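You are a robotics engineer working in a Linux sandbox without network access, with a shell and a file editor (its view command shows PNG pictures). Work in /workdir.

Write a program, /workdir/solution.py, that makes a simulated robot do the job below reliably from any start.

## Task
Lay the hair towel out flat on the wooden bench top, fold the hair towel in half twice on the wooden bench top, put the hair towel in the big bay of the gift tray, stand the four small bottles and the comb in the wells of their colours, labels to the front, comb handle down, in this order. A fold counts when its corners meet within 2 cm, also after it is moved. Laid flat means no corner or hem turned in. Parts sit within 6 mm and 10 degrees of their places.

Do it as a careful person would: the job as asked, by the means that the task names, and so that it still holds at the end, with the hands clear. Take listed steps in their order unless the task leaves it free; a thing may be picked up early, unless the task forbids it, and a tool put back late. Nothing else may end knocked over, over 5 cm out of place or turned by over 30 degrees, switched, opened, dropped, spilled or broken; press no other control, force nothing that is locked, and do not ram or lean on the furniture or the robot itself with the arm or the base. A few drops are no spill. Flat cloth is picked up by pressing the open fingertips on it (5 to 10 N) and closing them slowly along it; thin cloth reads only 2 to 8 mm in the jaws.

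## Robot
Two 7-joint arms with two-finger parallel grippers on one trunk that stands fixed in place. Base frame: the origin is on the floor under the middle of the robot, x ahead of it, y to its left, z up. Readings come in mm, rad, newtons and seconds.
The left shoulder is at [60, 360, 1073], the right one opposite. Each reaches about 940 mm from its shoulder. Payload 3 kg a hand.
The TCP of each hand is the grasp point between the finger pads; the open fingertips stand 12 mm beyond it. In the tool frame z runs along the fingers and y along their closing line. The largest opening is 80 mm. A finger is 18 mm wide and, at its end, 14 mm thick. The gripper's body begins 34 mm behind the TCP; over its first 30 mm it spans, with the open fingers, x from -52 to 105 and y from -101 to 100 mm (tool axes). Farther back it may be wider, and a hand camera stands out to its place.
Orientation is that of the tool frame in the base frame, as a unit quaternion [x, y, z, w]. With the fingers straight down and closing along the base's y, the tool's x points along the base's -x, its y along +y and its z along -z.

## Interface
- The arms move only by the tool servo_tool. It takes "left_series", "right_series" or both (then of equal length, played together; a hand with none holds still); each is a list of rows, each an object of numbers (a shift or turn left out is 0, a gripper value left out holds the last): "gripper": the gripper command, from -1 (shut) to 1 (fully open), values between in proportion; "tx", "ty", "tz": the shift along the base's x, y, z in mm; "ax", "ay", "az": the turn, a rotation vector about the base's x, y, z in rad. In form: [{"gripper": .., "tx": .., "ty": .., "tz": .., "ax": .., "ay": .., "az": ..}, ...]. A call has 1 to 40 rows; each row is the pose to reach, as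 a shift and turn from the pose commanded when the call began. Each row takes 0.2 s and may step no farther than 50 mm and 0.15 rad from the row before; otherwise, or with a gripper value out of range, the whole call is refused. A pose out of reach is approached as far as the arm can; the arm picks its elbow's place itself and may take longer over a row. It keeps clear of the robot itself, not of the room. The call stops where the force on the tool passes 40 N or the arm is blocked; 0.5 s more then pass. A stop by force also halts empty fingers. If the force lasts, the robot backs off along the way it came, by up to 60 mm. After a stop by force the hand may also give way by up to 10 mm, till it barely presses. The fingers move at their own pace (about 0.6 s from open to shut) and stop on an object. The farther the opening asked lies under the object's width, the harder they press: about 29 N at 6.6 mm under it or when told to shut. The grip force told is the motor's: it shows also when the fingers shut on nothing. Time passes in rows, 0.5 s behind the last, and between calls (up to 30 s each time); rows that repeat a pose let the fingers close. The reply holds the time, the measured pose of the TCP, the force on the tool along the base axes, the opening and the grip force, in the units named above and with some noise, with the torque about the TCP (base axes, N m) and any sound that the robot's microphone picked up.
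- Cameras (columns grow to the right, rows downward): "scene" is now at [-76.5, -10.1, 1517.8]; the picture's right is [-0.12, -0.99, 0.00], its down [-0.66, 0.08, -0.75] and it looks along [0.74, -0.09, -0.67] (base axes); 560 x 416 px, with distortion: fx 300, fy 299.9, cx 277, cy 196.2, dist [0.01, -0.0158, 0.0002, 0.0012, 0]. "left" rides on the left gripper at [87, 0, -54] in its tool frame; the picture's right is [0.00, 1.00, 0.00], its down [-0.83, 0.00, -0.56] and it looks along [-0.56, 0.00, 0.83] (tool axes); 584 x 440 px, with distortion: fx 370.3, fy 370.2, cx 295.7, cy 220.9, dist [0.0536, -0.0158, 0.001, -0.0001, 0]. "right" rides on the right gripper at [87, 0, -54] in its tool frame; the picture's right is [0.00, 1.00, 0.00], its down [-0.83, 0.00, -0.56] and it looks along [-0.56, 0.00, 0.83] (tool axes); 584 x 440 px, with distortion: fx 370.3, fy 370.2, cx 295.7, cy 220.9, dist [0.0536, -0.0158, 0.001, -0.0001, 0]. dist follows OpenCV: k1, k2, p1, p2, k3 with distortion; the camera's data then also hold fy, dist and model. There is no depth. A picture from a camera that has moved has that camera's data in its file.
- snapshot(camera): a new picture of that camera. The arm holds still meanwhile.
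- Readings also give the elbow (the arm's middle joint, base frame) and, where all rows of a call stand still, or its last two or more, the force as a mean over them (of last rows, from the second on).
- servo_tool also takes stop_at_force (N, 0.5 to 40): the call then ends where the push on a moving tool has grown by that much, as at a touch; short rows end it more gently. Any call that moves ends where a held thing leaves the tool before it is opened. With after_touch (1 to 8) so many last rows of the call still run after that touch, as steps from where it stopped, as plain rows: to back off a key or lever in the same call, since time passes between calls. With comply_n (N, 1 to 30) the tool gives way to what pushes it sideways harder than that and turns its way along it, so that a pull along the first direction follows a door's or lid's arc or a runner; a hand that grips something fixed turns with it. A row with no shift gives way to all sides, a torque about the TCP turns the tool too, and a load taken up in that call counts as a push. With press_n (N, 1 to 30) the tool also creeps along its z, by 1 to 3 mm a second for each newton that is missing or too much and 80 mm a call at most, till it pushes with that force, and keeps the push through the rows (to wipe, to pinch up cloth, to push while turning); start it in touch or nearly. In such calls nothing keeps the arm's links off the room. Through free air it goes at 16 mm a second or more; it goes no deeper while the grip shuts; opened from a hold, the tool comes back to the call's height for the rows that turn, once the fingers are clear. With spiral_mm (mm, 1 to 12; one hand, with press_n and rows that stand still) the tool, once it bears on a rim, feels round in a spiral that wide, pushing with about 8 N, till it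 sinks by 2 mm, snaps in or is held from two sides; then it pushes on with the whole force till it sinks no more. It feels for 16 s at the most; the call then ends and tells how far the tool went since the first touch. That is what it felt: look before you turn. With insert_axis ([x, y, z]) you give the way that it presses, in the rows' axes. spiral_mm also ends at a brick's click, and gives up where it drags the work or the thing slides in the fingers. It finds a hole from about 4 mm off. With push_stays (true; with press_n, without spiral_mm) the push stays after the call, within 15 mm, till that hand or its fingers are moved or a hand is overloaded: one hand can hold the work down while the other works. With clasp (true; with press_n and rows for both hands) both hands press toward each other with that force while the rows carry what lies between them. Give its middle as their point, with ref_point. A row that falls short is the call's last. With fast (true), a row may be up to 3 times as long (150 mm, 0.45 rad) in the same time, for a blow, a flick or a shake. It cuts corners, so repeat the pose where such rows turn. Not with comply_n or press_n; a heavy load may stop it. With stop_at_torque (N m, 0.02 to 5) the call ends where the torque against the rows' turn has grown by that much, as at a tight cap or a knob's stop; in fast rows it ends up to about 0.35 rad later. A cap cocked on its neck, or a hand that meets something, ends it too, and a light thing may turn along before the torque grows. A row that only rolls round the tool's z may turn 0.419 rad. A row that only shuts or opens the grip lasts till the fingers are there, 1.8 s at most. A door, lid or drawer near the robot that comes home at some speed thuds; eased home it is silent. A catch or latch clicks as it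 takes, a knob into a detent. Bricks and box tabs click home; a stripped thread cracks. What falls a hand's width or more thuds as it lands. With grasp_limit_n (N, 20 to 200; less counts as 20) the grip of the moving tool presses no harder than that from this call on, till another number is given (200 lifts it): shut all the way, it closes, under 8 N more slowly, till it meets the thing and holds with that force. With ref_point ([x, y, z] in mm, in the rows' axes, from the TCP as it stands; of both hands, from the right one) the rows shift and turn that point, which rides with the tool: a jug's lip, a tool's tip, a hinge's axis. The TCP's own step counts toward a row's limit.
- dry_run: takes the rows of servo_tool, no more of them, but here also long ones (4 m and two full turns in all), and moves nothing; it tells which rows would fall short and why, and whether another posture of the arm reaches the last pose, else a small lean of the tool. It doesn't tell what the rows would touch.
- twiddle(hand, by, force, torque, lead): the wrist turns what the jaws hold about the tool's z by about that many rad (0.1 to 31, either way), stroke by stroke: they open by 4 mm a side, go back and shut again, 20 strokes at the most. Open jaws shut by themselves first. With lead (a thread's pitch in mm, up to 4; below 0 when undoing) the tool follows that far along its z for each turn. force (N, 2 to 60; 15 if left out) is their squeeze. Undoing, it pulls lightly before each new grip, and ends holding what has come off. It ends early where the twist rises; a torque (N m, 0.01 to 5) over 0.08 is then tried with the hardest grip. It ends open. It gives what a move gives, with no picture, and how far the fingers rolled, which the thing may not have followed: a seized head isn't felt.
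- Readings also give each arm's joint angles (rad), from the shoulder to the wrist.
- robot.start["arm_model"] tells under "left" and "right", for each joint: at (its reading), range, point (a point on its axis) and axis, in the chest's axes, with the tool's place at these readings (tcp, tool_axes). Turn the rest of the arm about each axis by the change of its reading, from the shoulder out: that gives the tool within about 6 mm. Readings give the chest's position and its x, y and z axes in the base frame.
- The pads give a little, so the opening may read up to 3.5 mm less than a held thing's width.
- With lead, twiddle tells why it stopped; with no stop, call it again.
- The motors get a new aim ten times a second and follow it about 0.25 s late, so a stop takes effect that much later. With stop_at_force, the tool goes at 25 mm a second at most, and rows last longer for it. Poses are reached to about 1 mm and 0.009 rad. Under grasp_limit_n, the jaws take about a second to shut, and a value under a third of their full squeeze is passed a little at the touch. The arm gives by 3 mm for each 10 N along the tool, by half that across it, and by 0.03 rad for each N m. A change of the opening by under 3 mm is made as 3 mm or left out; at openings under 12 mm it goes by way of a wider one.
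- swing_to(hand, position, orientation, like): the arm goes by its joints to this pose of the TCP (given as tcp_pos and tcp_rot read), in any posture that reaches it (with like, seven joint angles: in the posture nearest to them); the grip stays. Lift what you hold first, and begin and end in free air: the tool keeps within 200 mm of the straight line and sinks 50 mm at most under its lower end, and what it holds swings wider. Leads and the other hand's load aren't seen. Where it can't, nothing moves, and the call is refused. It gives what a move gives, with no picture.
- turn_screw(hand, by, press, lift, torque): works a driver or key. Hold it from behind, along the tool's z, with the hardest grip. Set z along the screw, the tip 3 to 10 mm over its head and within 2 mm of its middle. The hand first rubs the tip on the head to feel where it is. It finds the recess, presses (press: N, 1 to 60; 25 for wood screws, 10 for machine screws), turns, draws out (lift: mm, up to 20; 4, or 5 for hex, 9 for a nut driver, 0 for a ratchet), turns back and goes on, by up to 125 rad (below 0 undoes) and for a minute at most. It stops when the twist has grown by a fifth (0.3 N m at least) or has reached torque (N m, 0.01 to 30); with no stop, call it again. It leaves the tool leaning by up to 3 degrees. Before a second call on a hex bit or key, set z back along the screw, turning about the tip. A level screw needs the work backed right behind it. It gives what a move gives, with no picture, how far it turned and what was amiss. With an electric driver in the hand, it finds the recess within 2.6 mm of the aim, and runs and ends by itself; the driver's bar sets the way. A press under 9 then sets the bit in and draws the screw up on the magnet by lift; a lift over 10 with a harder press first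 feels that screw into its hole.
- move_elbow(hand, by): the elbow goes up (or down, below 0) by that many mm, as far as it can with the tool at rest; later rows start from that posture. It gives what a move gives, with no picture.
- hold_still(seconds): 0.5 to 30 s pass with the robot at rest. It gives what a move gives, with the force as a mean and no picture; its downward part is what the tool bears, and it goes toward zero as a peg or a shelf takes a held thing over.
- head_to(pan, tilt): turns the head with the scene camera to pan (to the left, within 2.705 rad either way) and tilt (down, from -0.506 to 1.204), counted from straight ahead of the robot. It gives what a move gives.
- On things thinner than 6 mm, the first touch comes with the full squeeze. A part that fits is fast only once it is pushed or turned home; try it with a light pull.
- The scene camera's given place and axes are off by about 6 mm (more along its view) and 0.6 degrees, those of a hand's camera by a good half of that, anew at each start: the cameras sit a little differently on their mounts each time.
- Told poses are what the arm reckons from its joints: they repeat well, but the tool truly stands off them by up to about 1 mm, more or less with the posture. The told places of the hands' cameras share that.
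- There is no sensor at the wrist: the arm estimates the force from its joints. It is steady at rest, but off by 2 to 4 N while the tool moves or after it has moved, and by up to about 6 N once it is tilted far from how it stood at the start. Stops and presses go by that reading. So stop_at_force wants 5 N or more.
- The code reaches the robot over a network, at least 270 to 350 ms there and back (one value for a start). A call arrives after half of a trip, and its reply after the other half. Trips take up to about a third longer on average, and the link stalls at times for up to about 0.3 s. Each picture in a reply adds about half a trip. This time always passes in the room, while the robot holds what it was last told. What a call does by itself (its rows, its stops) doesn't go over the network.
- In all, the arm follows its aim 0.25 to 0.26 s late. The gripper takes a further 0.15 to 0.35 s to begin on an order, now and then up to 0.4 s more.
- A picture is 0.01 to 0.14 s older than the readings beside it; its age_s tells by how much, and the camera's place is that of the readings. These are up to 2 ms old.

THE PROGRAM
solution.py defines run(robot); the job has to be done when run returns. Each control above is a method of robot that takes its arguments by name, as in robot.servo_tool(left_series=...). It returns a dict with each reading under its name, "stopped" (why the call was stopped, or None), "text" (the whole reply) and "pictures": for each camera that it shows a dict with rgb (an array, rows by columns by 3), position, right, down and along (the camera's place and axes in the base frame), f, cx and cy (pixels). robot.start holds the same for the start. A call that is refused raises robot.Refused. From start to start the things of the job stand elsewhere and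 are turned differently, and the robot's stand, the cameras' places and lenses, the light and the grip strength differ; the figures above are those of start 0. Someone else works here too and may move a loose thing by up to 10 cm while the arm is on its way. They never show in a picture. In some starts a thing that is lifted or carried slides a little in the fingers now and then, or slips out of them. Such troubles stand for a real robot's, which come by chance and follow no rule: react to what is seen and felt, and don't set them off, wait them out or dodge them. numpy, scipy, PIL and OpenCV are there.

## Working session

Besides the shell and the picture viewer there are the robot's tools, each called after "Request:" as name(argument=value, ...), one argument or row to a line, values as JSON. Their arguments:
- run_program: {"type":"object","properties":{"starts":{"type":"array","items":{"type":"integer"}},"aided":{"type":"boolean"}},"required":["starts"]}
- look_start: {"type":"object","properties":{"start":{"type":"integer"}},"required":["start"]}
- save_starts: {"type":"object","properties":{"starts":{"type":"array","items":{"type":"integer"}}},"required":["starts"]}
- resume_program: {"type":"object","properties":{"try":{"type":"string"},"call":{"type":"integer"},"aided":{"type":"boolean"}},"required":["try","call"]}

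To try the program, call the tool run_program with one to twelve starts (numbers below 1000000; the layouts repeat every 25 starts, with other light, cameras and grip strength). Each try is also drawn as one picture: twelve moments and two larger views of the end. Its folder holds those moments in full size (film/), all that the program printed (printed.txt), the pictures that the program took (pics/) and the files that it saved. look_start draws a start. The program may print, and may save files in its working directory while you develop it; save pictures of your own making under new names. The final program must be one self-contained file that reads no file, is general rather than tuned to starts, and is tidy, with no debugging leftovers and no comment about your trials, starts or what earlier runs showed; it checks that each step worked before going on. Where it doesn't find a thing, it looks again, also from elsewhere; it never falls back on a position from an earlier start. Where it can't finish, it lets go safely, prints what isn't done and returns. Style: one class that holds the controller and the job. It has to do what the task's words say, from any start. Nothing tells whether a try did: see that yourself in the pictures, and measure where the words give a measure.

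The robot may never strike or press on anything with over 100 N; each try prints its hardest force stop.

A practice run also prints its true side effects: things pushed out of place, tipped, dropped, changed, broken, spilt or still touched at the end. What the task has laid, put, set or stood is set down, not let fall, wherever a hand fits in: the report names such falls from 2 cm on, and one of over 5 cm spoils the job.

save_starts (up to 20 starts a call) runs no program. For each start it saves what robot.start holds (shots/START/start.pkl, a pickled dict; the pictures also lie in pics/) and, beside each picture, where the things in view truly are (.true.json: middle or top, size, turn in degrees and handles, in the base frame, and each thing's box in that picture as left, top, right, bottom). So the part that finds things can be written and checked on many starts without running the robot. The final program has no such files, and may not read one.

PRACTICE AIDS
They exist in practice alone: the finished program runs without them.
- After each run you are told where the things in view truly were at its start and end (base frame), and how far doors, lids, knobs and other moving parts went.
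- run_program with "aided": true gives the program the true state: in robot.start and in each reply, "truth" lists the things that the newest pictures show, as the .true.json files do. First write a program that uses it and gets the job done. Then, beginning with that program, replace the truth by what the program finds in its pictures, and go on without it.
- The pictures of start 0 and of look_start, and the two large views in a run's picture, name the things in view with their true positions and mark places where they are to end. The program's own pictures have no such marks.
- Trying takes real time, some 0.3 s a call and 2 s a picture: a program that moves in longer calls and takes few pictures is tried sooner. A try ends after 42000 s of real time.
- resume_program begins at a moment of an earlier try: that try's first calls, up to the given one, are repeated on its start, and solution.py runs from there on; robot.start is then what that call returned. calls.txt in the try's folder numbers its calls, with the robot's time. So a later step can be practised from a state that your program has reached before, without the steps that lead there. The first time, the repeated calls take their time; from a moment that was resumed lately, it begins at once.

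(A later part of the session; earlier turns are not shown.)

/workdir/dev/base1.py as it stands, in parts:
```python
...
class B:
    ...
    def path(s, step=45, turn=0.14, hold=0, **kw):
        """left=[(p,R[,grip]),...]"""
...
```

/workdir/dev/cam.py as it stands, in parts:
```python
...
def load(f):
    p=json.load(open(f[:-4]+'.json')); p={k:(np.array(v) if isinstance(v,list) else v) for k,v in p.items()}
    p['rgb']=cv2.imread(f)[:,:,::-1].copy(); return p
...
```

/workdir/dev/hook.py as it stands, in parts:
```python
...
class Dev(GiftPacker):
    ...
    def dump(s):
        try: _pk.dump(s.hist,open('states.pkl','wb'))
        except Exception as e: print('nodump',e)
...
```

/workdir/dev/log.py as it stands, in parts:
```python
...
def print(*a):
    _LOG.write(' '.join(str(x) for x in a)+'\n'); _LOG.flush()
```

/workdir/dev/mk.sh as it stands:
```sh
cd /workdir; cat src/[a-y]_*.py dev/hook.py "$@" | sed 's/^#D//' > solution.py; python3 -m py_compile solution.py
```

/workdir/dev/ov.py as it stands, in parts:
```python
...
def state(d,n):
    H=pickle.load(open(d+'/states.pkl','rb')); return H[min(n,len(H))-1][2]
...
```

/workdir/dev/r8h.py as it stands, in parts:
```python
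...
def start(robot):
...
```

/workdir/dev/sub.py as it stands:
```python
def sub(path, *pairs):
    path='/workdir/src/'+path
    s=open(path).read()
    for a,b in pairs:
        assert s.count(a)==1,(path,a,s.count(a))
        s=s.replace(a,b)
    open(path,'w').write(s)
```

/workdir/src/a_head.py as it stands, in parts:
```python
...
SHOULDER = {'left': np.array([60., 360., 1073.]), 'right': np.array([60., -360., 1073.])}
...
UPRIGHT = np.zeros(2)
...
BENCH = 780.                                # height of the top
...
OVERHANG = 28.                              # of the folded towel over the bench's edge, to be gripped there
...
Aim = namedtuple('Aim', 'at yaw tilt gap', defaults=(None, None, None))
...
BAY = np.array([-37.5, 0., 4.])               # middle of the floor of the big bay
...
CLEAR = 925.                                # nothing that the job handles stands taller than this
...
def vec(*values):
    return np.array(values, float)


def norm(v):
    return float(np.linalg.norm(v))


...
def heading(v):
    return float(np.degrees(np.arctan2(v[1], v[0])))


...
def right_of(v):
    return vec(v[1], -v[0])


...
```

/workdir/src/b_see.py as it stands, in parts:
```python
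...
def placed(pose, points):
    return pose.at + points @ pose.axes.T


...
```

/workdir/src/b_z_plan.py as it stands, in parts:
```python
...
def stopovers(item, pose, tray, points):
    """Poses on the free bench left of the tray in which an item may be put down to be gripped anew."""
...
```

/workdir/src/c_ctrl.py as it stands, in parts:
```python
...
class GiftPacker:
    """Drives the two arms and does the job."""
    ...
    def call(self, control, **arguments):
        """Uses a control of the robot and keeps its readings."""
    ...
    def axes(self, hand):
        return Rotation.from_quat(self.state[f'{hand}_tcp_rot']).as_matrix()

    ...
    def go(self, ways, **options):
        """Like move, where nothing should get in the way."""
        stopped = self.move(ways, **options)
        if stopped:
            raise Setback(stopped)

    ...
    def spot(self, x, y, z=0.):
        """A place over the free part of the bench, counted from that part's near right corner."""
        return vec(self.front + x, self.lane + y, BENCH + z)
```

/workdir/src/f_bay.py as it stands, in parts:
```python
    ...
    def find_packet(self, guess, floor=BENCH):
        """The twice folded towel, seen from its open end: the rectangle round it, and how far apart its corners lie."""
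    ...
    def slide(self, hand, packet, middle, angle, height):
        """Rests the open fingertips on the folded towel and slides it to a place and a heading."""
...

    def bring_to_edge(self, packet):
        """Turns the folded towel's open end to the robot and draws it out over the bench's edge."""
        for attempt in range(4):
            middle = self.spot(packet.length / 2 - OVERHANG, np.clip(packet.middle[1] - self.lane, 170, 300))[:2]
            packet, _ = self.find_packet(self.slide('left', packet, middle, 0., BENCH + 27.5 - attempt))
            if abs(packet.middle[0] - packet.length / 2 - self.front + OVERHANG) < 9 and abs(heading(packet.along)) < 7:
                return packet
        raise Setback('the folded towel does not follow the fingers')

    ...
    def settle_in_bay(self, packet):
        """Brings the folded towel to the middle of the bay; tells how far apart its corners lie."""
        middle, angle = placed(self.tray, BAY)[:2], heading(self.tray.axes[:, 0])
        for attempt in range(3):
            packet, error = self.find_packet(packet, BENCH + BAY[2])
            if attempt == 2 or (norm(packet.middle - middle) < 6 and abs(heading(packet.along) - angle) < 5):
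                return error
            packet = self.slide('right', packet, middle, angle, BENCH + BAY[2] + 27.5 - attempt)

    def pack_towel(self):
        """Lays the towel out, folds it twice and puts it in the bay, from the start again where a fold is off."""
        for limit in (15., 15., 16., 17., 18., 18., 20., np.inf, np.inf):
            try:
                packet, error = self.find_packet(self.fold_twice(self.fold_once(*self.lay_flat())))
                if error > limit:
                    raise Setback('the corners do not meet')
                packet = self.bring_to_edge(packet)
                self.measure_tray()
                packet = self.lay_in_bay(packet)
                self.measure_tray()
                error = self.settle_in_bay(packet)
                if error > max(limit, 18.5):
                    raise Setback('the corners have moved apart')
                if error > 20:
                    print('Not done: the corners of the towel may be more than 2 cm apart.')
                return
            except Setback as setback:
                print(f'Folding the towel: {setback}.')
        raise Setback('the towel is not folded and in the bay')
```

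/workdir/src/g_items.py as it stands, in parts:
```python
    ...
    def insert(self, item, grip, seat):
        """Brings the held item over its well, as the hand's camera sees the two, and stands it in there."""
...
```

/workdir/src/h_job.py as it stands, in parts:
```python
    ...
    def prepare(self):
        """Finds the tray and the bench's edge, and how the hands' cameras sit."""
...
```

```bash
cd /workdir && python3 - <<'EOF'
import pickle,glob,numpy as np
d=pickle.load(open(sorted(glob.glob('shots/*/start.pkl'))[0],'rb'))
print(np.degrees(d['arm_model']['right']['range']).round(0))
EOF
cat dev/sub.py
```

```text
[[-164.  164.]
 [ -99.   99.]
 [-164.  164.]
 [   6.  174.]
 [-164.  164.]
 [ -33.  179.]
 [-209.  119.]]
def sub(path, *pairs):
    path='/workdir/src/'+path
    s=open(path).read()
    for a,b in pairs:
        assert s.count(a)==1,(path,a,s.count(a))
        s=s.replace(a,b)
    open(path,'w').write(s)
```

```bash
cd /workdir && python3 - <<'EOF'
import sys; sys.path.insert(0,'dev')
from sub import sub
sub('f_bay.py',
('''    def bring_to_edge(self, packet):
        """Turns the folded towel's open end to the robot and draws it out over the bench's edge."""
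''','''    def pat(self, packet, floor=BENCH):
        """Presses the stacked corners down lightly with the shut fingers, the hand turned in over the towel."""
        at = packet.middle + (packet.width / 2 - 14) * right_of(packet.along) - (packet.length / 2 - 18) * packet.along
        above = Aim(vec(*at, CLEAR + 50), heading(at - SHOULDER['right'][:2]) - 80, UPRIGHT, 0.)
        near, down = (Aim(vec(*at, floor + z), tilt=UPRIGHT) for z in (48, 16))
        self.go({'right': [above, near]})
        self.go({'right': [down] * 4 + [near]}, step=8.)
        self.go({'right': above})

    def bring_to_edge(self, packet, overhang):
        """Turns the folded towel's open end to the robot and draws it that far out over the bench's edge."""
'''),
('self.spot(packet.length / 2 - OVERHANG,','self.spot(packet.length / 2 - overhang,'),
('self.front + OVERHANG) < 9','self.front + overhang) < 9'),
('''        """Brings the folded towel to the middle of the bay; tells how far apart its corners lie."""
        middle, angle = placed(self.tray, BAY)[:2], heading(self.tray.axes[:, 0])
        for attempt in range(3):
            packet, error = self.find_packet(packet, BENCH + BAY[2])
            if attempt == 2 or (norm(packet.middle - middle) < 6 and abs(heading(packet.along) - angle) < 5):
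                return error
            packet = self.slide('right', packet, middle, angle, BENCH + BAY[2] + 27.5 - attempt)
''','''        """Brings the folded towel to the middle of the bay and pats it; tells how far apart its corners lie."""
        middle, angle, floor = placed(self.tray, BAY)[:2], heading(self.tray.axes[:, 0]), BENCH + BAY[2]
        for attempt in range(3):
            packet, error = self.find_packet(packet, floor)
            if norm(packet.middle - middle) < 6 and abs(heading(packet.along) - angle) < 5:
                self.pat(packet, floor)
                return self.find_packet(packet, floor)[1]
            if attempt < 2:
                packet = self.slide('right', packet, middle, angle, floor + 27.5 - attempt)
        return error
'''),
('''                packet = self.bring_to_edge(packet)
''','''                packet = self.bring_to_edge(packet, -20.)
                self.pat(packet)
                packet = self.bring_to_edge(packet, OVERHANG)
'''))
EOF
grep -n "stops = stopovers" -B3 -A4 src/b_z_plan.py
cat > dev/r9.py <<'EOF'
_go=GiftPacker.go
def _pat(s,p,floor=BENCH):
    def stat(tag):
        s.call('snapshot',camera='scene')
        c=np.array(s.seen['hair towel']['own_corners'])
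        f=max(norm(p[:2]-q[:2]) for p in c for q in c); d=max(norm(p-q) for p in c for q in c)
        c=c[np.argsort(c[:,2])]
        print('RES n%d %s floor %d flat %.1f space %.1f'%(s.n,tag,floor,f,d),c[0].astype(int).tolist(),(c[1:]-c[0]).astype(int).tolist(),np.round(s.state['right_joint angles'],1))
    stat('before'); GiftPacker.pat(s,p,floor); stat('after ')
Dev.pat=_pat
def run(robot):
    j=Dev(robot)
    for t in robot.start.get('truth',[]): j.seen[t['name']]=t
    try:
        j.prepare()
        j.pack_towel()
    finally: j.dump()
EOF
sh dev/mk.sh dev/r9.py && echo built
```

```text
129-
130-    def choices(item):
131-        ways, anew = grips(item, loose[item]), grips(item, seats(item, tray)[0])
132:        stops = stopovers(item, loose[item], tray, np.vstack([fixed] + [now[other] for other in now if other is not item]))
133-        picking = pricing(item, ways, [loose[item]], now[item][:, 2].min() + 8, now)
134-        placing, replacing = (pricing(item, each, entries(item, tray), BENCH + 48, then) for each in (ways, anew))
135-        leaning = np.array([[400 * norm(pose.axes[:2, 2])] for pose in entries(item, tray)])
136-        stopping = [(strain(ways, stop, BENCH + 10) + STOP_COST,
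built
```

Request:
run_program(
  starts=[1012,1013,1015,1016,1019,1020,1022,1024],
  aided=true,
)

```text
start 1012: the program ran to its end; ended at 466 s after 184 calls; force stops 0; side effects: none; picture: runs/068_start1012/film.png
truly, at the start (base frame, mm): hair towel middle [694.0, 206.0, 809.0], its own corners [[791.0, 265.0, 783.0], [675.0, 179.0, 783.0], [582.0, 262.0, 783.0], [820.0, 198.0, 790.0]], 19% lying open; wooden bench top top [770.0, -50.0, 780.0], turned -90.0 degrees; big bay of the gift tray top [667.0, -140.0, 784.0], turned -90.0 degrees; mini shampoo middle [721.0, -359.0, 833.0], turned -141.0 degrees; mini conditioner middle [628.0, -395.0, 841.0], turned -105.0 degrees; hair oil middle [616.0, -285.0, 829.0], turned 165.0 degrees; hair serum middle [568.0, -415.0, 833.0], turned -90.0 degrees; comb middle [568.0, -359.0, 855.0], turned -90.0 degrees; kit board middle [600.0, -355.0, 795.0], turned -90.0 degrees; gift tray middle [705.0, -140.0, 798.0], turned -90.0 degrees
truly, at the end (base frame, mm): hair towel middle [666.0, -142.0, 796.0], its own corners [[573.0, -213.0, 806.0], [567.0, -212.0, 787.0], [558.0, -209.0, 791.0], [561.0, -209.0, 802.0]], 26% lying open; wooden bench top top [770.0, -50.0, 780.0], turned -90.0 degrees; big bay of the gift tray top [667.0, -140.0, 784.0], turned -90.0 degrees; mini shampoo middle [721.0, -359.0, 833.0], turned -141.0 degrees; mini conditioner middle [628.0, -395.0, 841.0], turned -105.0 degrees; hair oil middle [616.0, -285.0, 829.0], turned 165.0 degrees; hair serum middle [568.0, -415.0, 833.0], turned -90.0 degrees; comb middle [568.0, -359.0, 855.0], turned -90.0 degrees; gift tray middle [705.0, -140.0, 798.0], turned -90.0 degrees; kit board middle [600.0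, -355.0, 795.0], turned -90.0 degrees
truly, parts that move: flip lid turns from 0 (shut) to 165 (open) degrees: 0 at the start, 0 to 0 on the way, 0 at the end; flip lid turns from 0 (shut) to 165 (open) degrees: 0 at the start, 0 to 0 on the way, 0 at the end; flip lid turns from 0 (shut) to 165 (open) degrees: 0 at the start, 0 to 0 on the way, 0 at the end; kitchen scale tare button slides from 0 (shut) to 2 (open) mm: -0 at the start, -0 to -0 on the way, -0 at the end

start 1013: the program ran to its end; ended at 877 s after 329 calls; force stops 0; side effects: none; picture: runs/068_start1013/film.png
truly, at the start (base frame, mm): hair towel middle [658.0, 52.0, 803.0], its own corners [[772.0, 98.0, 783.0], [638.0, 38.0, 785.0], [567.0, 146.0, 784.0], [727.0, -64.0, 784.0]], 24% lying open; wooden bench top top [770.0, -150.0, 780.0], turned -90.0 degrees; big bay of the gift tray top [667.0, -240.0, 784.0], turned -90.0 degrees; mini shampoo middle [763.0, -448.0, 833.0], turned -107.0 degrees; mini conditioner middle [628.0, -495.0, 841.0], turned -105.0 degrees; hair oil middle [604.0, -593.0, 821.0], turned -2.0 degrees; hair serum middle [568.0, -515.0, 833.0], turned -90.0 degrees; comb middle [568.0, -459.0, 855.0], turned -90.0 degrees; gift tray middle [705.0, -240.0, 798.0], turned -90.0 degrees; kit board middle [600.0, -455.0, 795.0], turned -90.0 degrees; lab beaker middle [995.0, 225.0, 827.0], turned -180.0 degrees
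truly, at the end (base frame, mm): hair towel middle [665.0, -241.0, 796.0], its own corners [[558.0, -303.0, 793.0], [557.0, -309.0, 800.0], [573.0, -313.0, 805.0], [568.0, -311.0, 790.0]], 27% lying open; wooden bench top top [770.0, -150.0, 780.0], turned -90.0 degrees; big bay of the gift tray top [667.0, -240.0, 784.0], turned -90.0 degrees; mini shampoo middle [763.0, -448.0, 833.0], turned -107.0 degrees; mini conditioner middle [628.0, -495.0, 841.0], turned -105.0 degrees; comb middle [568.0, -459.0, 855.0], turned -90.0 degrees; gift tray middle [705.0, -240.0, 798.0], turned -90.0 degrees; kit board middle [600.0, -455.0, 795.0], turned -90.0 degrees
truly, parts that move: flip lid turns from 0 (shut) to 165 (open) degrees: 0 at the start, 0 to 0 on the way, 0 at the end; kitchen scale tare button slides from 0 (shut) to 2 (open) mm: -0 at the start, -0 to -0 on the way, -0 at the end

start 1015: the program ran to its end; ended at 421 s after 166 calls; force stops 1, the hardest at 40 N; side effects: none; picture: runs/068_start1015/film.png
truly, at the start (base frame, mm): hair towel middle [699.0, 66.0, 808.0], its own corners [[813.0, 77.0, 783.0], [681.0, 40.0, 783.0], [641.0, 178.0, 783.0], [701.0, -11.0, 784.0]], 20% lying open; wooden bench top top [770.0, -150.0, 780.0], turned -90.0 degrees; big bay of the gift tray top [667.0, -240.0, 784.0], turned -90.0 degrees; mini shampoo middle [621.0, -594.0, 833.0], turned -147.0 degrees; mini conditioner middle [628.0, -495.0, 841.0], turned -105.0 degrees; hair oil middle [722.0, -413.0, 821.0], turned 44.0 degrees; hair serum middle [568.0, -515.0, 833.0], turned -90.0 degrees; comb middle [568.0, -459.0, 855.0], turned -90.0 degrees; kit board middle [600.0, -455.0, 795.0], turned -90.0 degrees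; gift tray middle [705.0, -240.0, 798.0], turned -90.0 degrees
truly, at the end (base frame, mm): hair towel middle [669.0, -239.0, 796.0], its own corners [[571.0, -304.0, 787.0], [568.0, -305.0, 806.0], [562.0, -305.0, 798.0], [559.0, -300.0, 794.0]], 26% lying open; wooden bench top top [770.0, -150.0, 780.0], turned -90.0 degrees; big bay of the gift tray top [667.0, -240.0, 784.0], turned -90.0 degrees; mini shampoo middle [621.0, -594.0, 833.0], turned -147.0 degrees; mini conditioner middle [628.0, -495.0, 841.0], turned -105.0 degrees; hair oil middle [722.0, -413.0, 821.0], turned 44.0 degrees; hair serum middle [568.0, -515.0, 833.0], turned -90.0 degrees; comb middle [568.0, -459.0, 855.0], turned -90.0 degrees; gift tray middle [705.0, -240.0, 798.0], turned -90.0 degrees; kit board middle [600.0, -455.0, 795.0], turned -90.0 degrees
truly, parts that move: flip lid turns from 0 (shut) to 165 (open) degrees: 0 at the start, 0 to 0 on the way, 0 at the end; kitchen scale tare button slides from 0 (shut) to 2 (open) mm: -0 at the start, -0 to -0 on the way, -0 at the end

start 1016: the program ran to its end; ended at 438 s after 171 calls; force stops 0; side effects: none; picture: runs/068_start1016/film.png
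truly, at the start (base frame, mm): hair towel middle [608.0, 13.0, 807.0], its own corners [[725.0, 25.0, 783.0], [593.0, -13.0, 783.0], [544.0, 126.0, 783.0], [613.0, -69.0, 783.0]], 21% lying open; wooden bench top top [770.0, -250.0, 780.0], turned -90.0 degrees; big bay of the gift tray top [667.0, -340.0, 784.0], turned -90.0 degrees; mini shampoo middle [530.0, -692.0, 833.0], turned -96.0 degrees; mini conditioner middle [628.0, -595.0, 841.0], turned -105.0 degrees; hair oil middle [706.0, -656.0, 821.0], turned 38.0 degrees; hair serum middle [568.0, -615.0, 833.0], turned -90.0 degrees; comb middle [568.0, -559.0, 855.0], turned -90.0 degrees
truly, at the end (base frame, mm): hair towel middle [667.0, -342.0, 796.0], its own corners [[559.0, -404.0, 792.0], [559.0, -410.0, 800.0], [571.0, -410.0, 805.0], [571.0, -413.0, 789.0]], 26% lying open; wooden bench top top [770.0, -250.0, 780.0], turned -90.0 degrees; big bay of the gift tray top [667.0, -340.0, 784.0], turned -90.0 degrees; mini conditioner middle [628.0, -595.0, 841.0], turned -105.0 degrees; hair oil middle [706.0, -656.0, 821.0], turned 38.0 degrees; comb middle [568.0, -559.0, 855.0], turned -90.0 degrees; gift tray middle [705.0, -340.0, 798.0], turned -90.0 degrees; kit board middle [600.0, -555.0, 795.0], turned -90.0 degrees
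truly, parts that move: flip lid turns from 0 (shut) to 165 (open) degrees: 0 at the start, 0 to 0 on the way, 0 at the end; kitchen scale tare button slides from 0 (shut) to 2 (open) mm: -0 at the start, -0 to -0 on the way, -0 at the end

start 1019: the program ran to its end; ended at 403 s after 163 calls; force stops 0; side effects: none; picture: runs/068_start1019/film.png
truly, at the start (base frame, mm): hair towel middle [672.0, 197.0, 809.0], its own corners [[775.0, 249.0, 783.0], [652.0, 169.0, 783.0], [564.0, 262.0, 783.0], [799.0, 178.0, 786.0]], 19% lying open; wooden bench top top [770.0, -100.0, 780.0], turned -90.0 degrees; big bay of the gift tray top [667.0, -190.0, 784.0], turned -90.0 degrees; mini shampoo middle [731.0, -464.0, 833.0], turned -166.0 degrees; mini conditioner middle [625.0, -438.0, 841.0], turned -103.0 degrees; hair oil middle [743.0, -385.0, 821.0], turned -7.0 degrees; hair serum middle [565.0, -460.0, 833.0], turned -88.0 degrees; comb middle [564.0, -403.0, 855.0], turned -88.0 degrees; kit board middle [596.0, -399.0, 795.0], turned -88.0 degrees; gift tray middle [705.0, -190.0, 798.0], turned -90.0 degrees
truly, at the end (base frame, mm): hair towel middle [666.0, -192.0, 796.0], its own corners [[561.0, -257.0, 791.0], [558.0, -260.0, 800.0], [569.0, -259.0, 807.0], [573.0, -265.0, 788.0]], 26% lying open; wooden bench top top [770.0, -100.0, 780.0], turned -90.0 degrees; big bay of the gift tray top [667.0, -190.0, 784.0], turned -90.0 degrees; mini shampoo middle [731.0, -464.0, 833.0], turned -166.0 degrees; mini conditioner middle [625.0, -438.0, 841.0], turned -103.0 degrees; hair oil middle [743.0, -385.0, 821.0], turned -7.0 degrees; comb middle [564.0, -403.0, 855.0], turned -88.0 degrees; gift tray middle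 [705.0, -190.0, 798.0], turned -90.0 degrees; kit board middle [596.0, -399.0, 795.0], turned -88.0 degrees
truly, parts that move: flip lid turns from 0 (shut) to 165 (open) degrees: 0 at the start, 0 to 0 on the way, 0 at the end; kitchen scale tare button slides from 0 (shut) to 2 (open) mm: -0 at the start, -0 to -0 on the way, -0 at the end

start 1020: the program ran to its end; ended at 2968 s after 1145 calls; force stops 0; side effects: none; picture: runs/068_start1020/film.png
truly, at the start (base frame, mm): hair towel middle [653.0, 89.0, 809.0], its own corners [[763.0, 129.0, 783.0], [631.0, 70.0, 785.0], [559.0, 177.0, 783.0], [672.0, 5.0, 783.0]], 21% lying open; wooden bench top top [770.0, -150.0, 780.0], turned -90.0 degrees; big bay of the gift tray top [667.0, -240.0, 784.0], turned -90.0 degrees; mini shampoo middle [646.0, -390.0, 841.0], turned -140.0 degrees; mini conditioner middle [628.0, -495.0, 841.0], turned -105.0 degrees; hair oil middle [587.0, -391.0, 829.0], turned 60.0 degrees; hair serum middle [568.0, -515.0, 833.0], turned -90.0 degrees; comb middle [568.0, -459.0, 855.0], turned -90.0 degrees; kit board middle [600.0, -455.0, 795.0], turned -90.0 degrees; gift tray middle [705.0, -240.0, 798.0], turned -90.0 degrees
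truly, at the end (base frame, mm): hair towel middle [665.0, -241.0, 796.0], its own corners [[568.0, -308.0, 787.0], [572.0, -313.0, 806.0], [559.0, -309.0, 800.0], [558.0, -308.0, 794.0]], 27% lying open; wooden bench top top [770.0, -150.0, 780.0], turned -90.0 degrees; big bay of the gift tray top [667.0, -240.0, 784.0], turned -90.0 degrees; mini shampoo middle [646.0, -390.0, 841.0], turned -140.0 degrees; mini conditioner middle [628.0, -495.0, 841.0], turned -105.0 degrees; hair oil middle [587.0, -391.0, 829.0], turned 60.0 degrees; hair serum middle [568.0, -515.0, 833.0], turned -90.0 degrees; comb middle [568.0, -459.0, 855.0], turned -90.0 degrees; gift tray middle [705.0, -240.0, 798.0], turned -90.0 degrees; kit board middle [600.0, -455.0, 795.0], turned -90.0 degrees
truly, parts that move: flip lid turns from 0 (shut) to 165 (open) degrees: 0 at the start, 0 to 0 on the way, 0 at the end; kitchen scale tare button slides from 0 (shut) to 2 (open) mm: -0 at the start, -0 to -0 on the way, -0 at the end

start 1022: the program ran to its end; ended at 396 s after 159 calls; force stops 0; side effects: none; picture: runs/068_start1022/film.png
truly, at the start (base frame, mm): hair towel middle [653.0, 25.0, 808.0], its own corners [[765.0, 58.0, 783.0], [631.0, 8.0, 785.0], [557.0, 118.0, 784.0], [688.0, -64.0, 783.0]], 21% lying open; wooden bench top top [770.0, -250.0, 780.0], turned -90.0 degrees; big bay of the gift tray top [667.0, -340.0, 784.0], turned -90.0 degrees; mini shampoo middle [747.0, -608.0, 833.0], turned -76.0 degrees; mini conditioner middle [628.0, -595.0, 841.0], turned -105.0 degrees; hair oil middle [651.0, -688.0, 794.0], turned 180.0 degrees; hair serum middle [568.0, -615.0, 833.0], turned -90.0 degrees; comb middle [568.0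, -559.0, 855.0], turned -90.0 degrees; kit board middle [600.0, -555.0, 795.0], turned -90.0 degrees; gift tray middle [705.0, -340.0, 798.0], turned -90.0 degrees
truly, at the end (base frame, mm): hair towel middle [666.0, -342.0, 796.0], its own corners [[558.0, -403.0, 793.0], [560.0, -409.0, 799.0], [571.0, -409.0, 806.0], [570.0, -412.0, 787.0]], 26% lying open; wooden bench top top [770.0, -250.0, 780.0], turned -90.0 degrees; big bay of the gift tray top [667.0, -340.0, 784.0], turned -90.0 degrees; mini shampoo middle [747.0, -608.0, 833.0], turned -76.0 degrees; mini conditioner middle [628.0, -595.0, 841.0], turned -105.0 degrees; hair oil middle [651.0, -688.0, 794.0], turned 180.0 degrees; hair serum middle [568.0, -615.0, 833.0], turned -90.0 degrees; comb middle [568.0, -559.0, 855.0], turned -90.0 degrees; gift tray middle [705.0, -340.0, 798.0], turned -90.0 degrees; kit board middle [600.0, -555.0, 795.0], turned -90.0 degrees
truly, parts that move: flip lid turns from 0 (shut) to 165 (open) degrees: 0 at the start, 0 to 0 on the way, 0 at the end; kitchen scale tare button slides from 0 (shut) to 2 (open) mm: -0 at the start, -0 to -0 on the way, -0 at the end

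start 1024: the program ran to its end; ended at 391 s after 156 calls; force stops 0; side effects: none; picture: runs/068_start1024/film.png
truly, at the start (base frame, mm): hair towel middle [665.0, 109.0, 808.0], its own corners [[778.0, 129.0, 783.0], [645.0, 93.0, 783.0], [593.0, 217.0, 784.0], [675.0, 31.0, 783.0]], 21% lying open; wooden bench top top [770.0, -150.0, 780.0], turned -90.0 degrees; big bay of the gift tray top [667.0, -240.0, 784.0], turned -90.0 degrees; mini shampoo middle [707.0, -552.0, 833.0], turned 12.0 degrees; mini conditioner middle [628.0, -495.0, 841.0], turned -105.0 degrees; hair oil middle [729.0, -402.0, 821.0], turned -63.0 degrees; hair serum middle [568.0, -515.0, 833.0], turned -90.0 degrees; comb middle [568.0, -459.0, 855.0], turned -90.0 degrees; kit board middle [600.0, -455.0, 795.0], turned -90.0 degrees; gift tray middle [705.0, -240.0, 798.0], turned -90.0 degrees; lab beaker middle [995.0, 225.0, 827.0], turned -180.0 degrees
truly, at the end (base frame, mm): hair towel middle [667.0, -242.0, 796.0], its own corners [[557.0, -301.0, 791.0], [557.0, -305.0, 800.0], [568.0, -304.0, 806.0], [567.0, -306.0, 788.0]], 27% lying open; wooden bench top top [770.0, -150.0, 780.0], turned -90.0 degrees; big bay of the gift tray top [667.0, -240.0, 784.0], turned -90.0 degrees; mini shampoo middle [707.0, -552.0, 833.0], turned 12.0 degrees; mini conditioner middle [628.0, -495.0, 841.0], turned -105.0 degrees; hair oil middle [729.0, -402.0, 821.0], turned -63.0 degrees; comb middle [568.0, -459.0, 855.0], turned -90.0 degrees; gift tray middle [705.0, -240.0, 798.0], turned -90.0 degrees; kit board middle [600.0, -455.0, 795.0], turned -90.0 degrees
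truly, parts that move: flip lid turns from 0 (shut) to 165 (open) degrees: 0 at the start, 0 to 0 on the way, 0 at the end; kitchen scale tare button slides from 0 (shut) to 2 (open) mm: -0 at the start, -0 to -0 on the way, -0 at the end
```

```bash
cd /workdir && cp release_061.py solution.py; for d in runs/068_*; do echo $d; grep -E "^RES|Folding|Laying|stopped.*40" $d/log.txt | cut -c1-200; done; grep -n -B6 -A4 "stopped.*40" runs/068_start1015/log.txt | cut -c1-260
```

```text
runs/068_start1012
RES n136 before floor 780 flat 7.6 space 23.6 [551, 57, 783] [[-7, 3, 4], [-7, 2, 15], [-1, 5, 23]] [-1.6 -0.8  2.   1.4  0.8  1.5  0.4]
RES n140 after  floor 780 flat 7.6 space 21.4 [551, 57, 783] [[-7, 3, 4], [-7, 2, 15], [-1, 4, 21]] [-1.5 -0.9  1.9  1.7  0.9  1.3  0.9]
RES n178 before floor 784 flat 15.3 space 23.6 [567, -212, 787] [[-9, 3, 4], [-6, 2, 15], [6, 0, 22]] [-0.6  0.1  1.1  2.1 -0.1  1.1  0.5]
RES n182 after  floor 784 flat 15.5 space 21.6 [567, -212, 787] [[-9, 3, 4], [-6, 3, 15], [6, -1, 19]] [-0.6  0.1  0.9  2.2 -0.2  0.8  1.5]
runs/068_start1013
Folding the towel: the corners do not meet.
RES n281 before floor 780 flat 12.0 space 15.7 [553, -41, 788] [[-9, 6, 3], [-12, 1, 10], [0, 2, 15]] [-1.5 -0.5  2.   1.8  0.6  1.3  0.4]
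RES n285 after  floor 780 flat 13.0 space 16.2 [552, -41, 787] [[-8, 7, 4], [-12, 1, 10], [1, 1, 16]] [-1.4 -0.7  1.9  2.   0.7  1.1  0.9]
RES n323 before floor 784 flat 17.5 space 21.2 [568, -311, 791] [[-10, 8, 3], [-11, 3, 11], [5, -1, 15]] [-1.4 -0.7  1.4  2.1  0.7  1.3 -0.3]
RES n327 after  floor 784 flat 18.0 space 21.7 [568, -311, 790] [[-10, 8, 3], [-11, 2, 10], [5, -2, 15]] [-1.6 -1.   1.5  2.2  1.   1.3  0.7]
runs/068_start1015
   #60 stopped stopped in row 5 (left hand): the force on the tool passed its limit at 40 N (the readings are from after the 
RES n125 before floor 780 flat 10.4 space 20.0 [549, -35, 783] [[-10, 3, 6], [-9, 0, 12], [-4, 5, 19]] [ 0.1  0.4  0.7  1.8 -0.2  1.2  0.8]
RES n129 after  floor 780 flat 10.4 space 19.9 [549, -33, 783] [[-10, 3, 7], [-9, -1, 12], [-5, 3, 19]] [ 0.1  0.3  0.6  2.  -0.2  0.9  1.5]
RES n160 before floor 784 flat 12.4 space 20.1 [570, -303, 787] [[-12, 3, 7], [-8, -1, 11], [-2, -1, 20]] [-0.3 -0.   0.5  2.2  0.   1.1  0.2]
RES n164 after  floor 784 flat 12.6 space 19.3 [571, -304, 787] [[-12, 4, 7], [-9, -1, 11], [-3, -1, 19]] [-0.3  0.   0.5  2.3 -0.   0.8  1.4]
runs/068_start1016
RES n123 before floor 780 flat 12.2 space 21.0 [550, -38, 784] [[-10, 7, 4], [-12, 2, 12], [-4, 8, 19]] [-1.5 -0.6  2.   1.8  0.6  1.3  0.3]
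RES n127 after  floor 780 flat 13.0 space 19.9 [551, -38, 784] [[-11, 7, 4], [-12, 2, 12], [-5, 7, 18]] [-1.4 -0.7  1.9  1.9  0.7  1.1  0.9]
RES n165 before floor 784 flat 15.0 space 19.1 [571, -413, 789] [[-12, 9, 3], [-12, 3, 12], [1, 4, 16]] [-1.5 -0.7  1.4  2.2  0.7  1.3 -0.5]
RES n169 after  floor 784 flat 15.0 space 18.7 [571, -413, 789] [[-12, 9, 3], [-12, 3, 11], [0, 3, 16]] [-1.8 -1.   1.5  2.2  1.   1.3  0.7]
runs/068_start1019
RES n115 before floor 780 flat 13.9 space 23.6 [552, 7, 784] [[-11, 6, 4], [-13, 5, 14], [-6, 11, 20]] [-1.5 -0.6  2.   1.6  0.6  1.3  0.4]
RES n119 after  floor 780 flat 14.6 space 22.2 [552, 8, 784] [[-11, 6, 3], [-14, 4, 12], [-7, 9, 19]] [-1.5 -0.7  1.9  1.8  0.8  1.2  0.9]
RES n157 before floor 784 flat 15.8 space 21.6 [573, -265, 788] [[-12, 8, 3], [-15, 5, 13], [-4, 7, 20]] [-1.4 -0.8  1.5  2.1  0.8  1.4 -0.2]
RES n161 after  floor 784 flat 15.8 space 20.3 [573, -265, 788] [[-12, 8, 3], [-15, 5, 12], [-4, 6, 19]] [-1.5 -1.   1.5  2.2  1.1  1.3  0.7]
runs/068_start1020
RES n198 before floor 780 flat 10.8 space 22.9 [551, -28, 783] [[-9, 6, 5], [-10, 0, 14], [-4, 5, 22]] [-1.4 -0.8  1.8  1.7  0.8  1.4  0.2]
RES n202 after  floor 780 flat 10.6 space 20.8 [551, -28, 783] [[-8, 7, 5], [-10, 0, 14], [-4, 4, 20]] [-1.4 -1.   1.7  1.9  1.   1.3  0.8]
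RES n240 before floor 784 flat 15.8 space 24.0 [570, -313, 788] [[-11, 7, 4], [-9, 1, 14], [4, 2, 22]] [-0.4 -0.   0.6  2.2  0.   1.1  0.2]
RES n244 after  floor 784 flat 15.7 space 21.7 [571, -313, 788] [[-12, 7, 4], [-9, 2, 13], [2, 0, 19]] [-0.5  0.   0.6  2.3 -0.   0.8  1.4]
Folding the towel: the corners have moved apart.
Laying the towel out: stopped in row 5 (right hand): the held thing left the tool; the commanded pose is now the measured one.
Laying the towel out: stopped in row 13 (left hand): the held thing left the tool; the commanded pose is now the measured one.
Folding the towel: the corners do not meet.
Folding the towel: the corners do not meet.
Folding the towel: the corners do not meet.
Laying the towel out: stopped in row 15 (right hand): the held thing left the tool; the commanded pose is now the measured one.
Folding the towel: the corners do not meet.
RES n1097 before floor 780 flat 9.0 space 19.1 [552, -37, 784] [[-7, 1, 7], [-9, 0, 13], [-1, 2, 19]] [-1.4 -0.8  1.7  1.7  0.8  1.4  0.2]
RES n1101 after  floor 780 flat 9.1 space 18.1 [552, -36, 784] [[-7, 0, 7], [-9, -1, 13], [-1, 1, 18]] [-1.4 -0.9  1.7  1.9  1.   1.3  0.8]
RES n1139 before floor 784 flat 14.6 space 19.6 [568, -308, 787] [[-10, 1, 8], [-9, -1, 13], [4, -3, 19]] [-0.7 -0.1  0.9  2.2  0.1  1.1  0.2]
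RES n1143 after  floor 784 flat 14.9 space 20.0 [568, -308, 787] [[-10, 0, 7], [-9, -1, 13], [4, -5, 19]] [-0.8  0.1  0.9  2.3 -0.1  0.8  1.4]
runs/068_start1022
RES n113 before floor 780 flat 12.2 space 20.1 [549, -32, 784] [[-10, 7, 5], [-11, 1, 12], [-3, 6, 19]] [-0.1  0.4  1.   1.8 -0.3  1.2  0.9]
RES n117 after  floor 780 flat 11.4 space 20.1 [549, -32, 784] [[-9, 7, 5], [-10, 1, 11], [-3, 6, 19]] [-0.1  0.4  0.8  2.  -0.3  0.9  1.6]
RES n153 before floor 784 flat 15.0 space 19.1 [570, -413, 788] [[-12, 9, 5], [-11, 3, 11], [1, 4, 18]] [-0.8 -0.1  0.8  2.2  0.1  1.1 -0. ]
RES n157 after  floor 784 flat 15.0 space 19.3 [570, -412, 787] [[-12, 9, 6], [-10, 3, 12], [1, 3, 19]] [-0.9  0.1  0.9  2.3 -0.1  0.8  1.4]
runs/068_start1024
RES n113 before floor 780 flat 10.6 space 20.7 [547, -39, 784] [[-9, 5, 3], [-10, 1, 13], [-2, 8, 19]] [-1.5 -0.5  2.   1.8  0.5  1.3  0.4]
RES n117 after  floor 780 flat 10.6 space 20.7 [547, -39, 784] [[-9, 5, 3], [-10, 1, 12], [-2, 8, 19]] [-1.4 -0.6  1.9  2.   0.7  1.1  0.9]
RES n150 before floor 784 flat 12.2 space 19.5 [566, -306, 788] [[-9, 6, 3], [-10, 2, 13], [2, 4, 19]] [-1.4 -0.8  1.4  2.1  0.8  1.3 -0.3]
RES n154 after  floor 784 flat 11.4 space 18.8 [567, -306, 788] [[-10, 5, 3], [-10, 1, 12], [1, 2, 18]] [-1.6 -1.   1.5  2.2  1.1  1.3  0.7]
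24-#51 t135 survey [left] -> [pic arr] | w 79.4 79.8 | [[828, -68, 789], [571, 233, 784], [818, 372, 804], [642, 27, 783]] 0.45
25-#51 t135 flat_corners  -> None | w 79.4 79.8 | 
26-#51 t135 near_hem  -> None | w 79.4 79.8 | 
27-#51 t135 top_hem [pic [<573,233 -17 a91 f0.5> <644,27 25 a91 f0.5> <838,-76 131 a61 f14.0> <840,381 -125 a43 f23.6> <584,239 -24 a105 finf> <835,382 -122 a47 finf> <576,228 -14 a98 finf> <823,-72 120 a60 finf>]] -> {left:<840,381 -125 a43 f23.6> right:<644,
28-#53 t140 close_up [left <840,381 -125 a43 f23.6>] -> <810,363 -125 a51 finf> | w 79.4 79.8 | 
29-#54 t140 close_up [right <644,27 25 a91 f0.5>] -> <643,27 28 a91 f0.8> | w 79.4 79.8 | 
30:   #60 stopped stopped in row 5 (left hand): the force on the tool passed its limit at 40 N (the readings are from after the 
31-   PINCH press 7.7 l 4.4/1.7 r 6.8/6.5 l 0.8/5.6 r 6.7/7.8 l 0.8/7.7 r 6.8/7.4 -> l 0.8/7.5 w5.9 q3 0.00 r 7.0/7.9 w3.8 q3 0.63
32-#62 t165 pinch  -> None | w 4.9 3.8 | [[812, -74, 783], [569, 217, 784], [798, 361, 846], [656, 28, 816]] 0.42
33-   #63 twist right servo_tool [-0.288, 0.651, 1.223, 1.499, -0.616, 1.419, -1.386] [599.9, 18.2, 1110.5] [287.0, -345.9, 1307.9]
34-   #64 stopped stopped in row 4 (right hand): the force on the tool changed by as much as was asked; the commanded pose now l
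```

```bash
cd /workdir && cat > dev/fp.py <<'EOF'
import re,glob,sys,numpy as np
for d in sorted(glob.glob('runs/%s*'%sys.argv[1])):
    print(d)
    for l in open(d+'/log.txt'):
        m=re.match(r'#(\d+) t\d+ find_packet .*-> (.*) \| w .*\| (\[\[.*\]\])',l)
        if m:
            c=np.array(eval(m.group(3)),float)
            f=max(np.linalg.norm(p[:2]-q[:2]) for p in c for q in c); s=max(np.linalg.norm(p-q) for p in c for q in c)
            c=c[np.argsort(c[:,2])]
            print('  ',m.group(1),'seen',m.group(2)[-22:],'flat %.1f space %.1f'%(f,s),c[0].astype(int).tolist(),(c[1:]-c[0]).astype(int).tolist())
EOF
python3 dev/fp.py 068
```

```text
runs/068_start1012
   128 seen  217.93 153.36] 12.33] flat 8.1 space 24.5 [849, 22, 783] [[-3, -6, 4], [-1, -6, 15], [-5, 1, 24]]
   135 seen ] 213.76 151.93] 6.76] flat 7.6 space 23.6 [551, 57, 783] [[-7, 3, 4], [-7, 2, 15], [-1, 5, 23]]
   149 seen ] 212.94 151.40] 7.52] flat 8.2 space 24.4 [496, 62, 779] [[-7, 3, 3], [-8, 2, 16], [-2, 4, 24]]
   172 seen  220.74 153.32] 16.65] flat 14.3 space 23.8 [566, -206, 787] [[-8, 4, 4], [-6, 3, 15], [6, 1, 23]]
   177 seen  219.76 154.54] 17.50] flat 15.3 space 23.6 [567, -212, 787] [[-9, 3, 4], [-6, 2, 15], [6, 0, 22]]
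   184 seen  219.71 154.17] 17.06] flat 15.5 space 21.6 [567, -212, 787] [[-9, 3, 4], [-6, 3, 15], [6, -1, 19]]
runs/068_start1013
   133 seen  213.27 153.11] 18.60] flat 14.1 space 25.3 [841, -51, 785] [[-6, -7, 3], [-5, -7, 13], [-4, 7, 24]]
   273 seen  212.43 155.40] 12.83] flat 12.0 space 16.6 [841, -55, 788] [[-7, -8, 4], [-3, -11, 12], [-3, 1, 16]]
   280 seen  213.17 152.31] 10.66] flat 12.0 space 15.7 [553, -41, 788] [[-9, 6, 3], [-12, 1, 10], [0, 2, 15]]
   294 seen  214.29 152.34] 11.29] flat 12.2 space 16.4 [499, -33, 786] [[-8, 7, 2], [-12, 2, 9], [0, 1, 15]]
   317 seen  220.93 151.12] 13.93] flat 15.8 space 19.8 [565, -302, 791] [[-9, 9, 3], [-11, 4, 11], [4, 0, 15]]
   322 seen  218.96 153.15] 14.47] flat 17.5 space 21.2 [568, -311, 791] [[-10, 8, 3], [-11, 3, 11], [5, -1, 15]]
   329 seen  218.56 153.18] 15.76] flat 18.0 space 21.7 [568, -311, 790] [[-10, 8, 3], [-11, 2, 10], [5, -2, 15]]
runs/068_start1015
   117 seen ] 216.38 152.89] 9.38] flat 9.5 space 19.6 [846, -54, 783] [[-3, -9, 7], [0, -8, 12], [-4, -3, 19]]
   124 seen ] 214.91 152.07] 7.91] flat 10.4 space 20.0 [549, -35, 783] [[-10, 3, 6], [-9, 0, 12], [-4, 5, 19]]
   136 seen ] 214.87 152.15] 7.87] flat 10.4 space 23.0 [500, -30, 778] [[-10, 3, 8], [-10, -1, 13], [-6, 3, 22]]
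   159 seen  222.90 153.19] 15.90] flat 12.4 space 20.1 [570, -303, 787] [[-12, 3, 7], [-8, -1, 11], [-2, -1, 20]]
   166 seen  222.21 153.59] 15.21] flat 12.6 space 19.3 [571, -304, 787] [[-12, 4, 7], [-9, -1, 11], [-3, -1, 19]]
runs/068_start1016
   115 seen ] 211.74 151.21] 7.70] flat 12.2 space 21.0 [849, -54, 784] [[-7, -10, 4], [-2, -11, 13], [-8, -4, 19]]
   122 seen ] 215.93 150.23] 8.93] flat 12.2 space 21.0 [550, -38, 784] [[-10, 7, 4], [-12, 2, 12], [-4, 8, 19]]
   136 seen ] 216.02 150.32] 9.02] flat 12.8 space 18.5 [500, -33, 783] [[-10, 8, 1], [-12, 2, 11], [-4, 6, 17]]
   159 seen  218.13 149.43] 11.13] flat 15.6 space 18.4 [566, -408, 789] [[-12, 10, 3], [-11, 5, 12], [0, 5, 16]]
   164 seen  217.29 151.13] 10.29] flat 15.0 space 19.1 [571, -413, 789] [[-12, 9, 3], [-12, 3, 12], [1, 4, 16]]
   171 seen  217.34 151.40] 11.39] flat 15.0 space 18.7 [571, -413, 789] [[-12, 9, 3], [-12, 3, 11], [0, 3, 16]]
runs/068_start1019
   107 seen  217.03 151.58] 10.03] flat 13.0 space 23.8 [853, -22, 784] [[-5, -10, 4], [-5, -12, 14], [-10, -5, 21]]
   114 seen ] 214.81 149.60] 7.81] flat 13.9 space 23.6 [552, 7, 784] [[-11, 6, 4], [-13, 5, 14], [-6, 11, 20]]
   128 seen ] 215.05 149.19] 8.05] flat 14.9 space 21.3 [501, 11, 783] [[-11, 7, 1], [-14, 5, 10], [-8, 10, 17]]
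   151 seen  221.15 151.55] 14.15] flat 15.2 space 21.9 [569, -259, 788] [[-11, 9, 3], [-14, 6, 13], [-4, 8, 20]]
   156 seen  219.42 151.46] 12.42] flat 15.8 space 21.6 [573, -265, 788] [[-12, 8, 3], [-15, 5, 13], [-4, 7, 20]]
   163 seen  220.13 151.25] 13.13] flat 15.8 space 20.3 [573, -265, 788] [[-12, 8, 3], [-15, 5, 12], [-4, 6, 19]]
runs/068_start1020
   190 seen ] 216.29 152.94] 9.29] flat 10.0 space 24.4 [848, -48, 783] [[-6, -8, 5], [0, -9, 15], [-4, -2, 24]]
   197 seen ] 214.31 151.98] 7.31] flat 10.8 space 22.9 [551, -28, 783] [[-9, 6, 5], [-10, 0, 14], [-4, 5, 22]]
   211 seen ] 215.20 151.80] 8.20] flat 11.0 space 22.8 [500, -27, 781] [[-9, 6, 2], [-11, 0, 13], [-5, 3, 22]]
   234 seen  221.36 150.91] 15.92] flat 14.3 space 23.8 [567, -305, 788] [[-11, 8, 4], [-10, 2, 14], [2, 2, 23]]
   239 seen  219.80 152.56] 18.12] flat 15.8 space 24.0 [570, -313, 788] [[-11, 7, 4], [-9, 1, 14], [4, 2, 22]]
   246 seen  220.21 153.06] 18.57] flat 15.7 space 21.7 [571, -313, 788] [[-12, 7, 4], [-9, 2, 13], [2, 0, 19]]
   451 seen  228.10 155.55] 38.44] flat 34.8 space 36.8 [847, -59, 784] [[-5, -7, 3], [-1, 4, 13], [6, 26, 15]]
   599 seen  220.13 151.42] 29.65] flat 26.9 space 34.2 [850, -55, 785] [[-7, -9, 4], [-1, -1, 12], [-17, 16, 25]]
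   788 seen  212.35 153.83] 22.88] flat 16.6 space 22.0 [848, -56, 786] [[-7, -7, 4], [0, -5, 10], [-9, 9, 18]]
   979 seen  219.34 151.24] 22.96] flat 23.9 space 30.3 [847, -56, 786] [[-7, -9, 2], [-3, -2, 11], [-20, 11, 20]]
   1089 seen ] 209.80 151.46] 9.65] flat 9.2 space 18.1 [845, -53, 785] [[-1, -7, 6], [0, -9, 13], [-2, 0, 18]]
   1096 seen ] 214.94 150.58] 7.94] flat 9.0 space 19.1 [552, -37, 784] [[-7, 1, 7], [-9, 0, 13], [-1, 2, 19]]
   1110 seen ] 214.36 151.39] 7.36] flat 10.0 space 19.2 [497, -30, 781] [[-8, 1, 6], [-10, 0, 12], [-2, 2, 19]]
   1133 seen  223.39 152.51] 16.39] flat 13.9 space 19.6 [565, -300, 787] [[-10, 1, 8], [-9, 0, 14], [3, -4, 19]]
   1138 seen  220.49 154.05] 16.45] flat 14.6 space 19.6 [568, -308, 787] [[-10, 1, 8], [-9, -1, 13], [4, -3, 19]]
   1145 seen  220.42 154.23] 16.30] flat 14.9 space 20.0 [568, -308, 787] [[-10, 0, 7], [-9, -1, 13], [4, -5, 19]]
runs/068_start1022
   105 seen ] 211.62 153.02] 8.54] flat 11.4 space 21.3 [848, -49, 784] [[-7, -9, 5], [-2, -10, 12], [-7, -2, 20]]
   112 seen ] 213.49 150.28] 6.49] flat 12.2 space 20.1 [549, -32, 784] [[-10, 7, 5], [-11, 1, 12], [-3, 6, 19]]
   124 seen ] 212.84 150.50] 5.84] flat 12.2 space 19.1 [498, -26, 782] [[-10, 7, 3], [-11, 1, 10], [-4, 5, 18]]
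   147 seen  218.87 150.80] 11.87] flat 14.2 space 19.4 [568, -406, 788] [[-11, 9, 6], [-11, 3, 11], [0, 4, 19]]
   152 seen  219.95 152.40] 12.95] flat 15.0 space 19.1 [570, -413, 788] [[-12, 9, 5], [-11, 3, 11], [1, 4, 18]]
   159 seen  220.70 152.14] 15.88] flat 15.0 space 19.3 [570, -412, 787] [[-12, 9, 6], [-10, 3, 12], [1, 3, 19]]
runs/068_start1024
   105 seen ] 211.82 150.79] 9.02] flat 10.6 space 22.0 [849, -55, 784] [[-5, -8, 3], [-2, -10, 13], [-9, -2, 20]]
   112 seen ] 214.44 150.61] 7.44] flat 10.6 space 20.7 [547, -39, 784] [[-9, 5, 3], [-10, 1, 13], [-2, 8, 19]]
   126 seen ] 214.74 150.22] 7.74] flat 11.2 space 19.5 [489, -29, 782] [[9, -6, 0], [-2, -4, 11], [6, 1, 18]]
   149 seen  218.94 149.81] 13.82] flat 12.2 space 19.5 [566, -306, 788] [[-9, 6, 3], [-10, 2, 13], [2, 4, 19]]
   156 seen  218.05 149.80] 11.05] flat 11.4 space 18.8 [567, -306, 788] [[-10, 5, 3], [-10, 1, 12], [1, 2, 18]]
```

```bash
cd /workdir && python3 - <<'EOF'
import sys; sys.path.insert(0,'dev')
from sub import sub
sub('f_bay.py',('for z in (48, 16))','for z in (48, 14))'))
sub('b_z_plan.py',('''        stops = stopovers(item, loose[item], tray, np.vstack([fixed] + [now[other] for other in now if other is not item]))
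''','''        stops = stopovers(item, loose[item], tray,
                          np.vstack([fixed] + [now[other] for other in now if other is not item]))
'''))
EOF
sh dev/rel.sh && python3 dev/lint.py | tail -8; diff release_061.py solution.py; cp solution.py release_069.py; rm -rf src_v069; cp -r src src_v069; awk 'length>120' solution.py | wc -l
```

```text
undefined top gap
undefined top on
nodoc guesses
nodoc choices
nodoc way_by
nodoc __init__
set()
801c801,802
<         stops = stopovers(item, loose[item], tray, np.vstack([fixed] + [now[other] for other in now if other is not item]))
---
>         stops = stopovers(item, loose[item], tray,
>                           np.vstack([fixed] + [now[other] for other in now if other is not item]))
1462,1463c1463,1473
<     def bring_to_edge(self, packet):
<         """Turns the folded towel's open end to the robot and draws it out over the bench's edge."""
---
>     def pat(self, packet, floor=BENCH):
>         """Presses the stacked corners down lightly with the shut fingers, the hand turned in over the towel."""
>         at = packet.middle + (packet.width / 2 - 14) * right_of(packet.along) - (packet.length / 2 - 18) * packet.along
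>         above = Aim(vec(*at, CLEAR + 50), heading(at - SHOULDER['right'][:2]) - 80, UPRIGHT, 0.)
>         near, down = (Aim(vec(*at, floor + z), tilt=UPRIGHT) for z in (48, 14))
>         self.go({'right': [above, near]})
>         self.go({'right': [down] * 4 + [near]}, step=8.)
>         self.go({'right': above})
> 
>     def bring_to_edge(self, packet, overhang):
>         """Turns the folded towel's open end to the robot and draws it that far out over the bench's edge."""
1465c1475
<             middle = self.spot(packet.length / 2 - OVERHANG, np.clip(packet.middle[1] - self.lane, 170, 300))[:2]
---
>             middle = self.spot(packet.length / 2 - overhang, np.clip(packet.middle[1] - self.lane, 170, 300))[:2]
1467c1477
<             if abs(packet.middle[0] - packet.length / 2 - self.front + OVERHANG) < 9 and abs(heading(packet.along)) < 7:
---
>             if abs(packet.middle[0] - packet.length / 2 - self.front + overhang) < 9 and abs(heading(packet.along)) < 7:
1500,1501c1510,1511
<         """Brings the folded towel to the middle of the bay; tells how far apart its corners lie."""
<         middle, angle = placed(self.tray, BAY)[:2], heading(self.tray.axes[:, 0])
---
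>         """Brings the folded towel to the middle of the bay and pats it; tells how far apart its corners lie."""
>         middle, angle, floor = placed(self.tray, BAY)[:2], heading(self.tray.axes[:, 0]), BENCH + BAY[2]
1503,1506c1513,1519
<             packet, error = self.find_packet(packet, BENCH + BAY[2])
<             if attempt == 2 or (norm(packet.middle - middle) < 6 and abs(heading(packet.along) - angle) < 5):
<                 return error
<             packet = self.slide('right', packet, middle, angle, BENCH + BAY[2] + 27.5 - attempt)
---
>             packet, error = self.find_packet(packet, floor)
>             if norm(packet.middle - middle) < 6 and abs(heading(packet.along) - angle) < 5:
>                 self.pat(packet, floor)
>                 return self.find_packet(packet, floor)[1]
>             if attempt < 2:
>                 packet = self.slide('right', packet, middle, angle, floor + 27.5 - attempt)
>         return error
1515c1528,1530
<                 packet = self.bring_to_edge(packet)
---
>                 packet = self.bring_to_edge(packet, -20.)
>                 self.pat(packet)
>                 packet = self.bring_to_edge(packet, OVERHANG)
0
```

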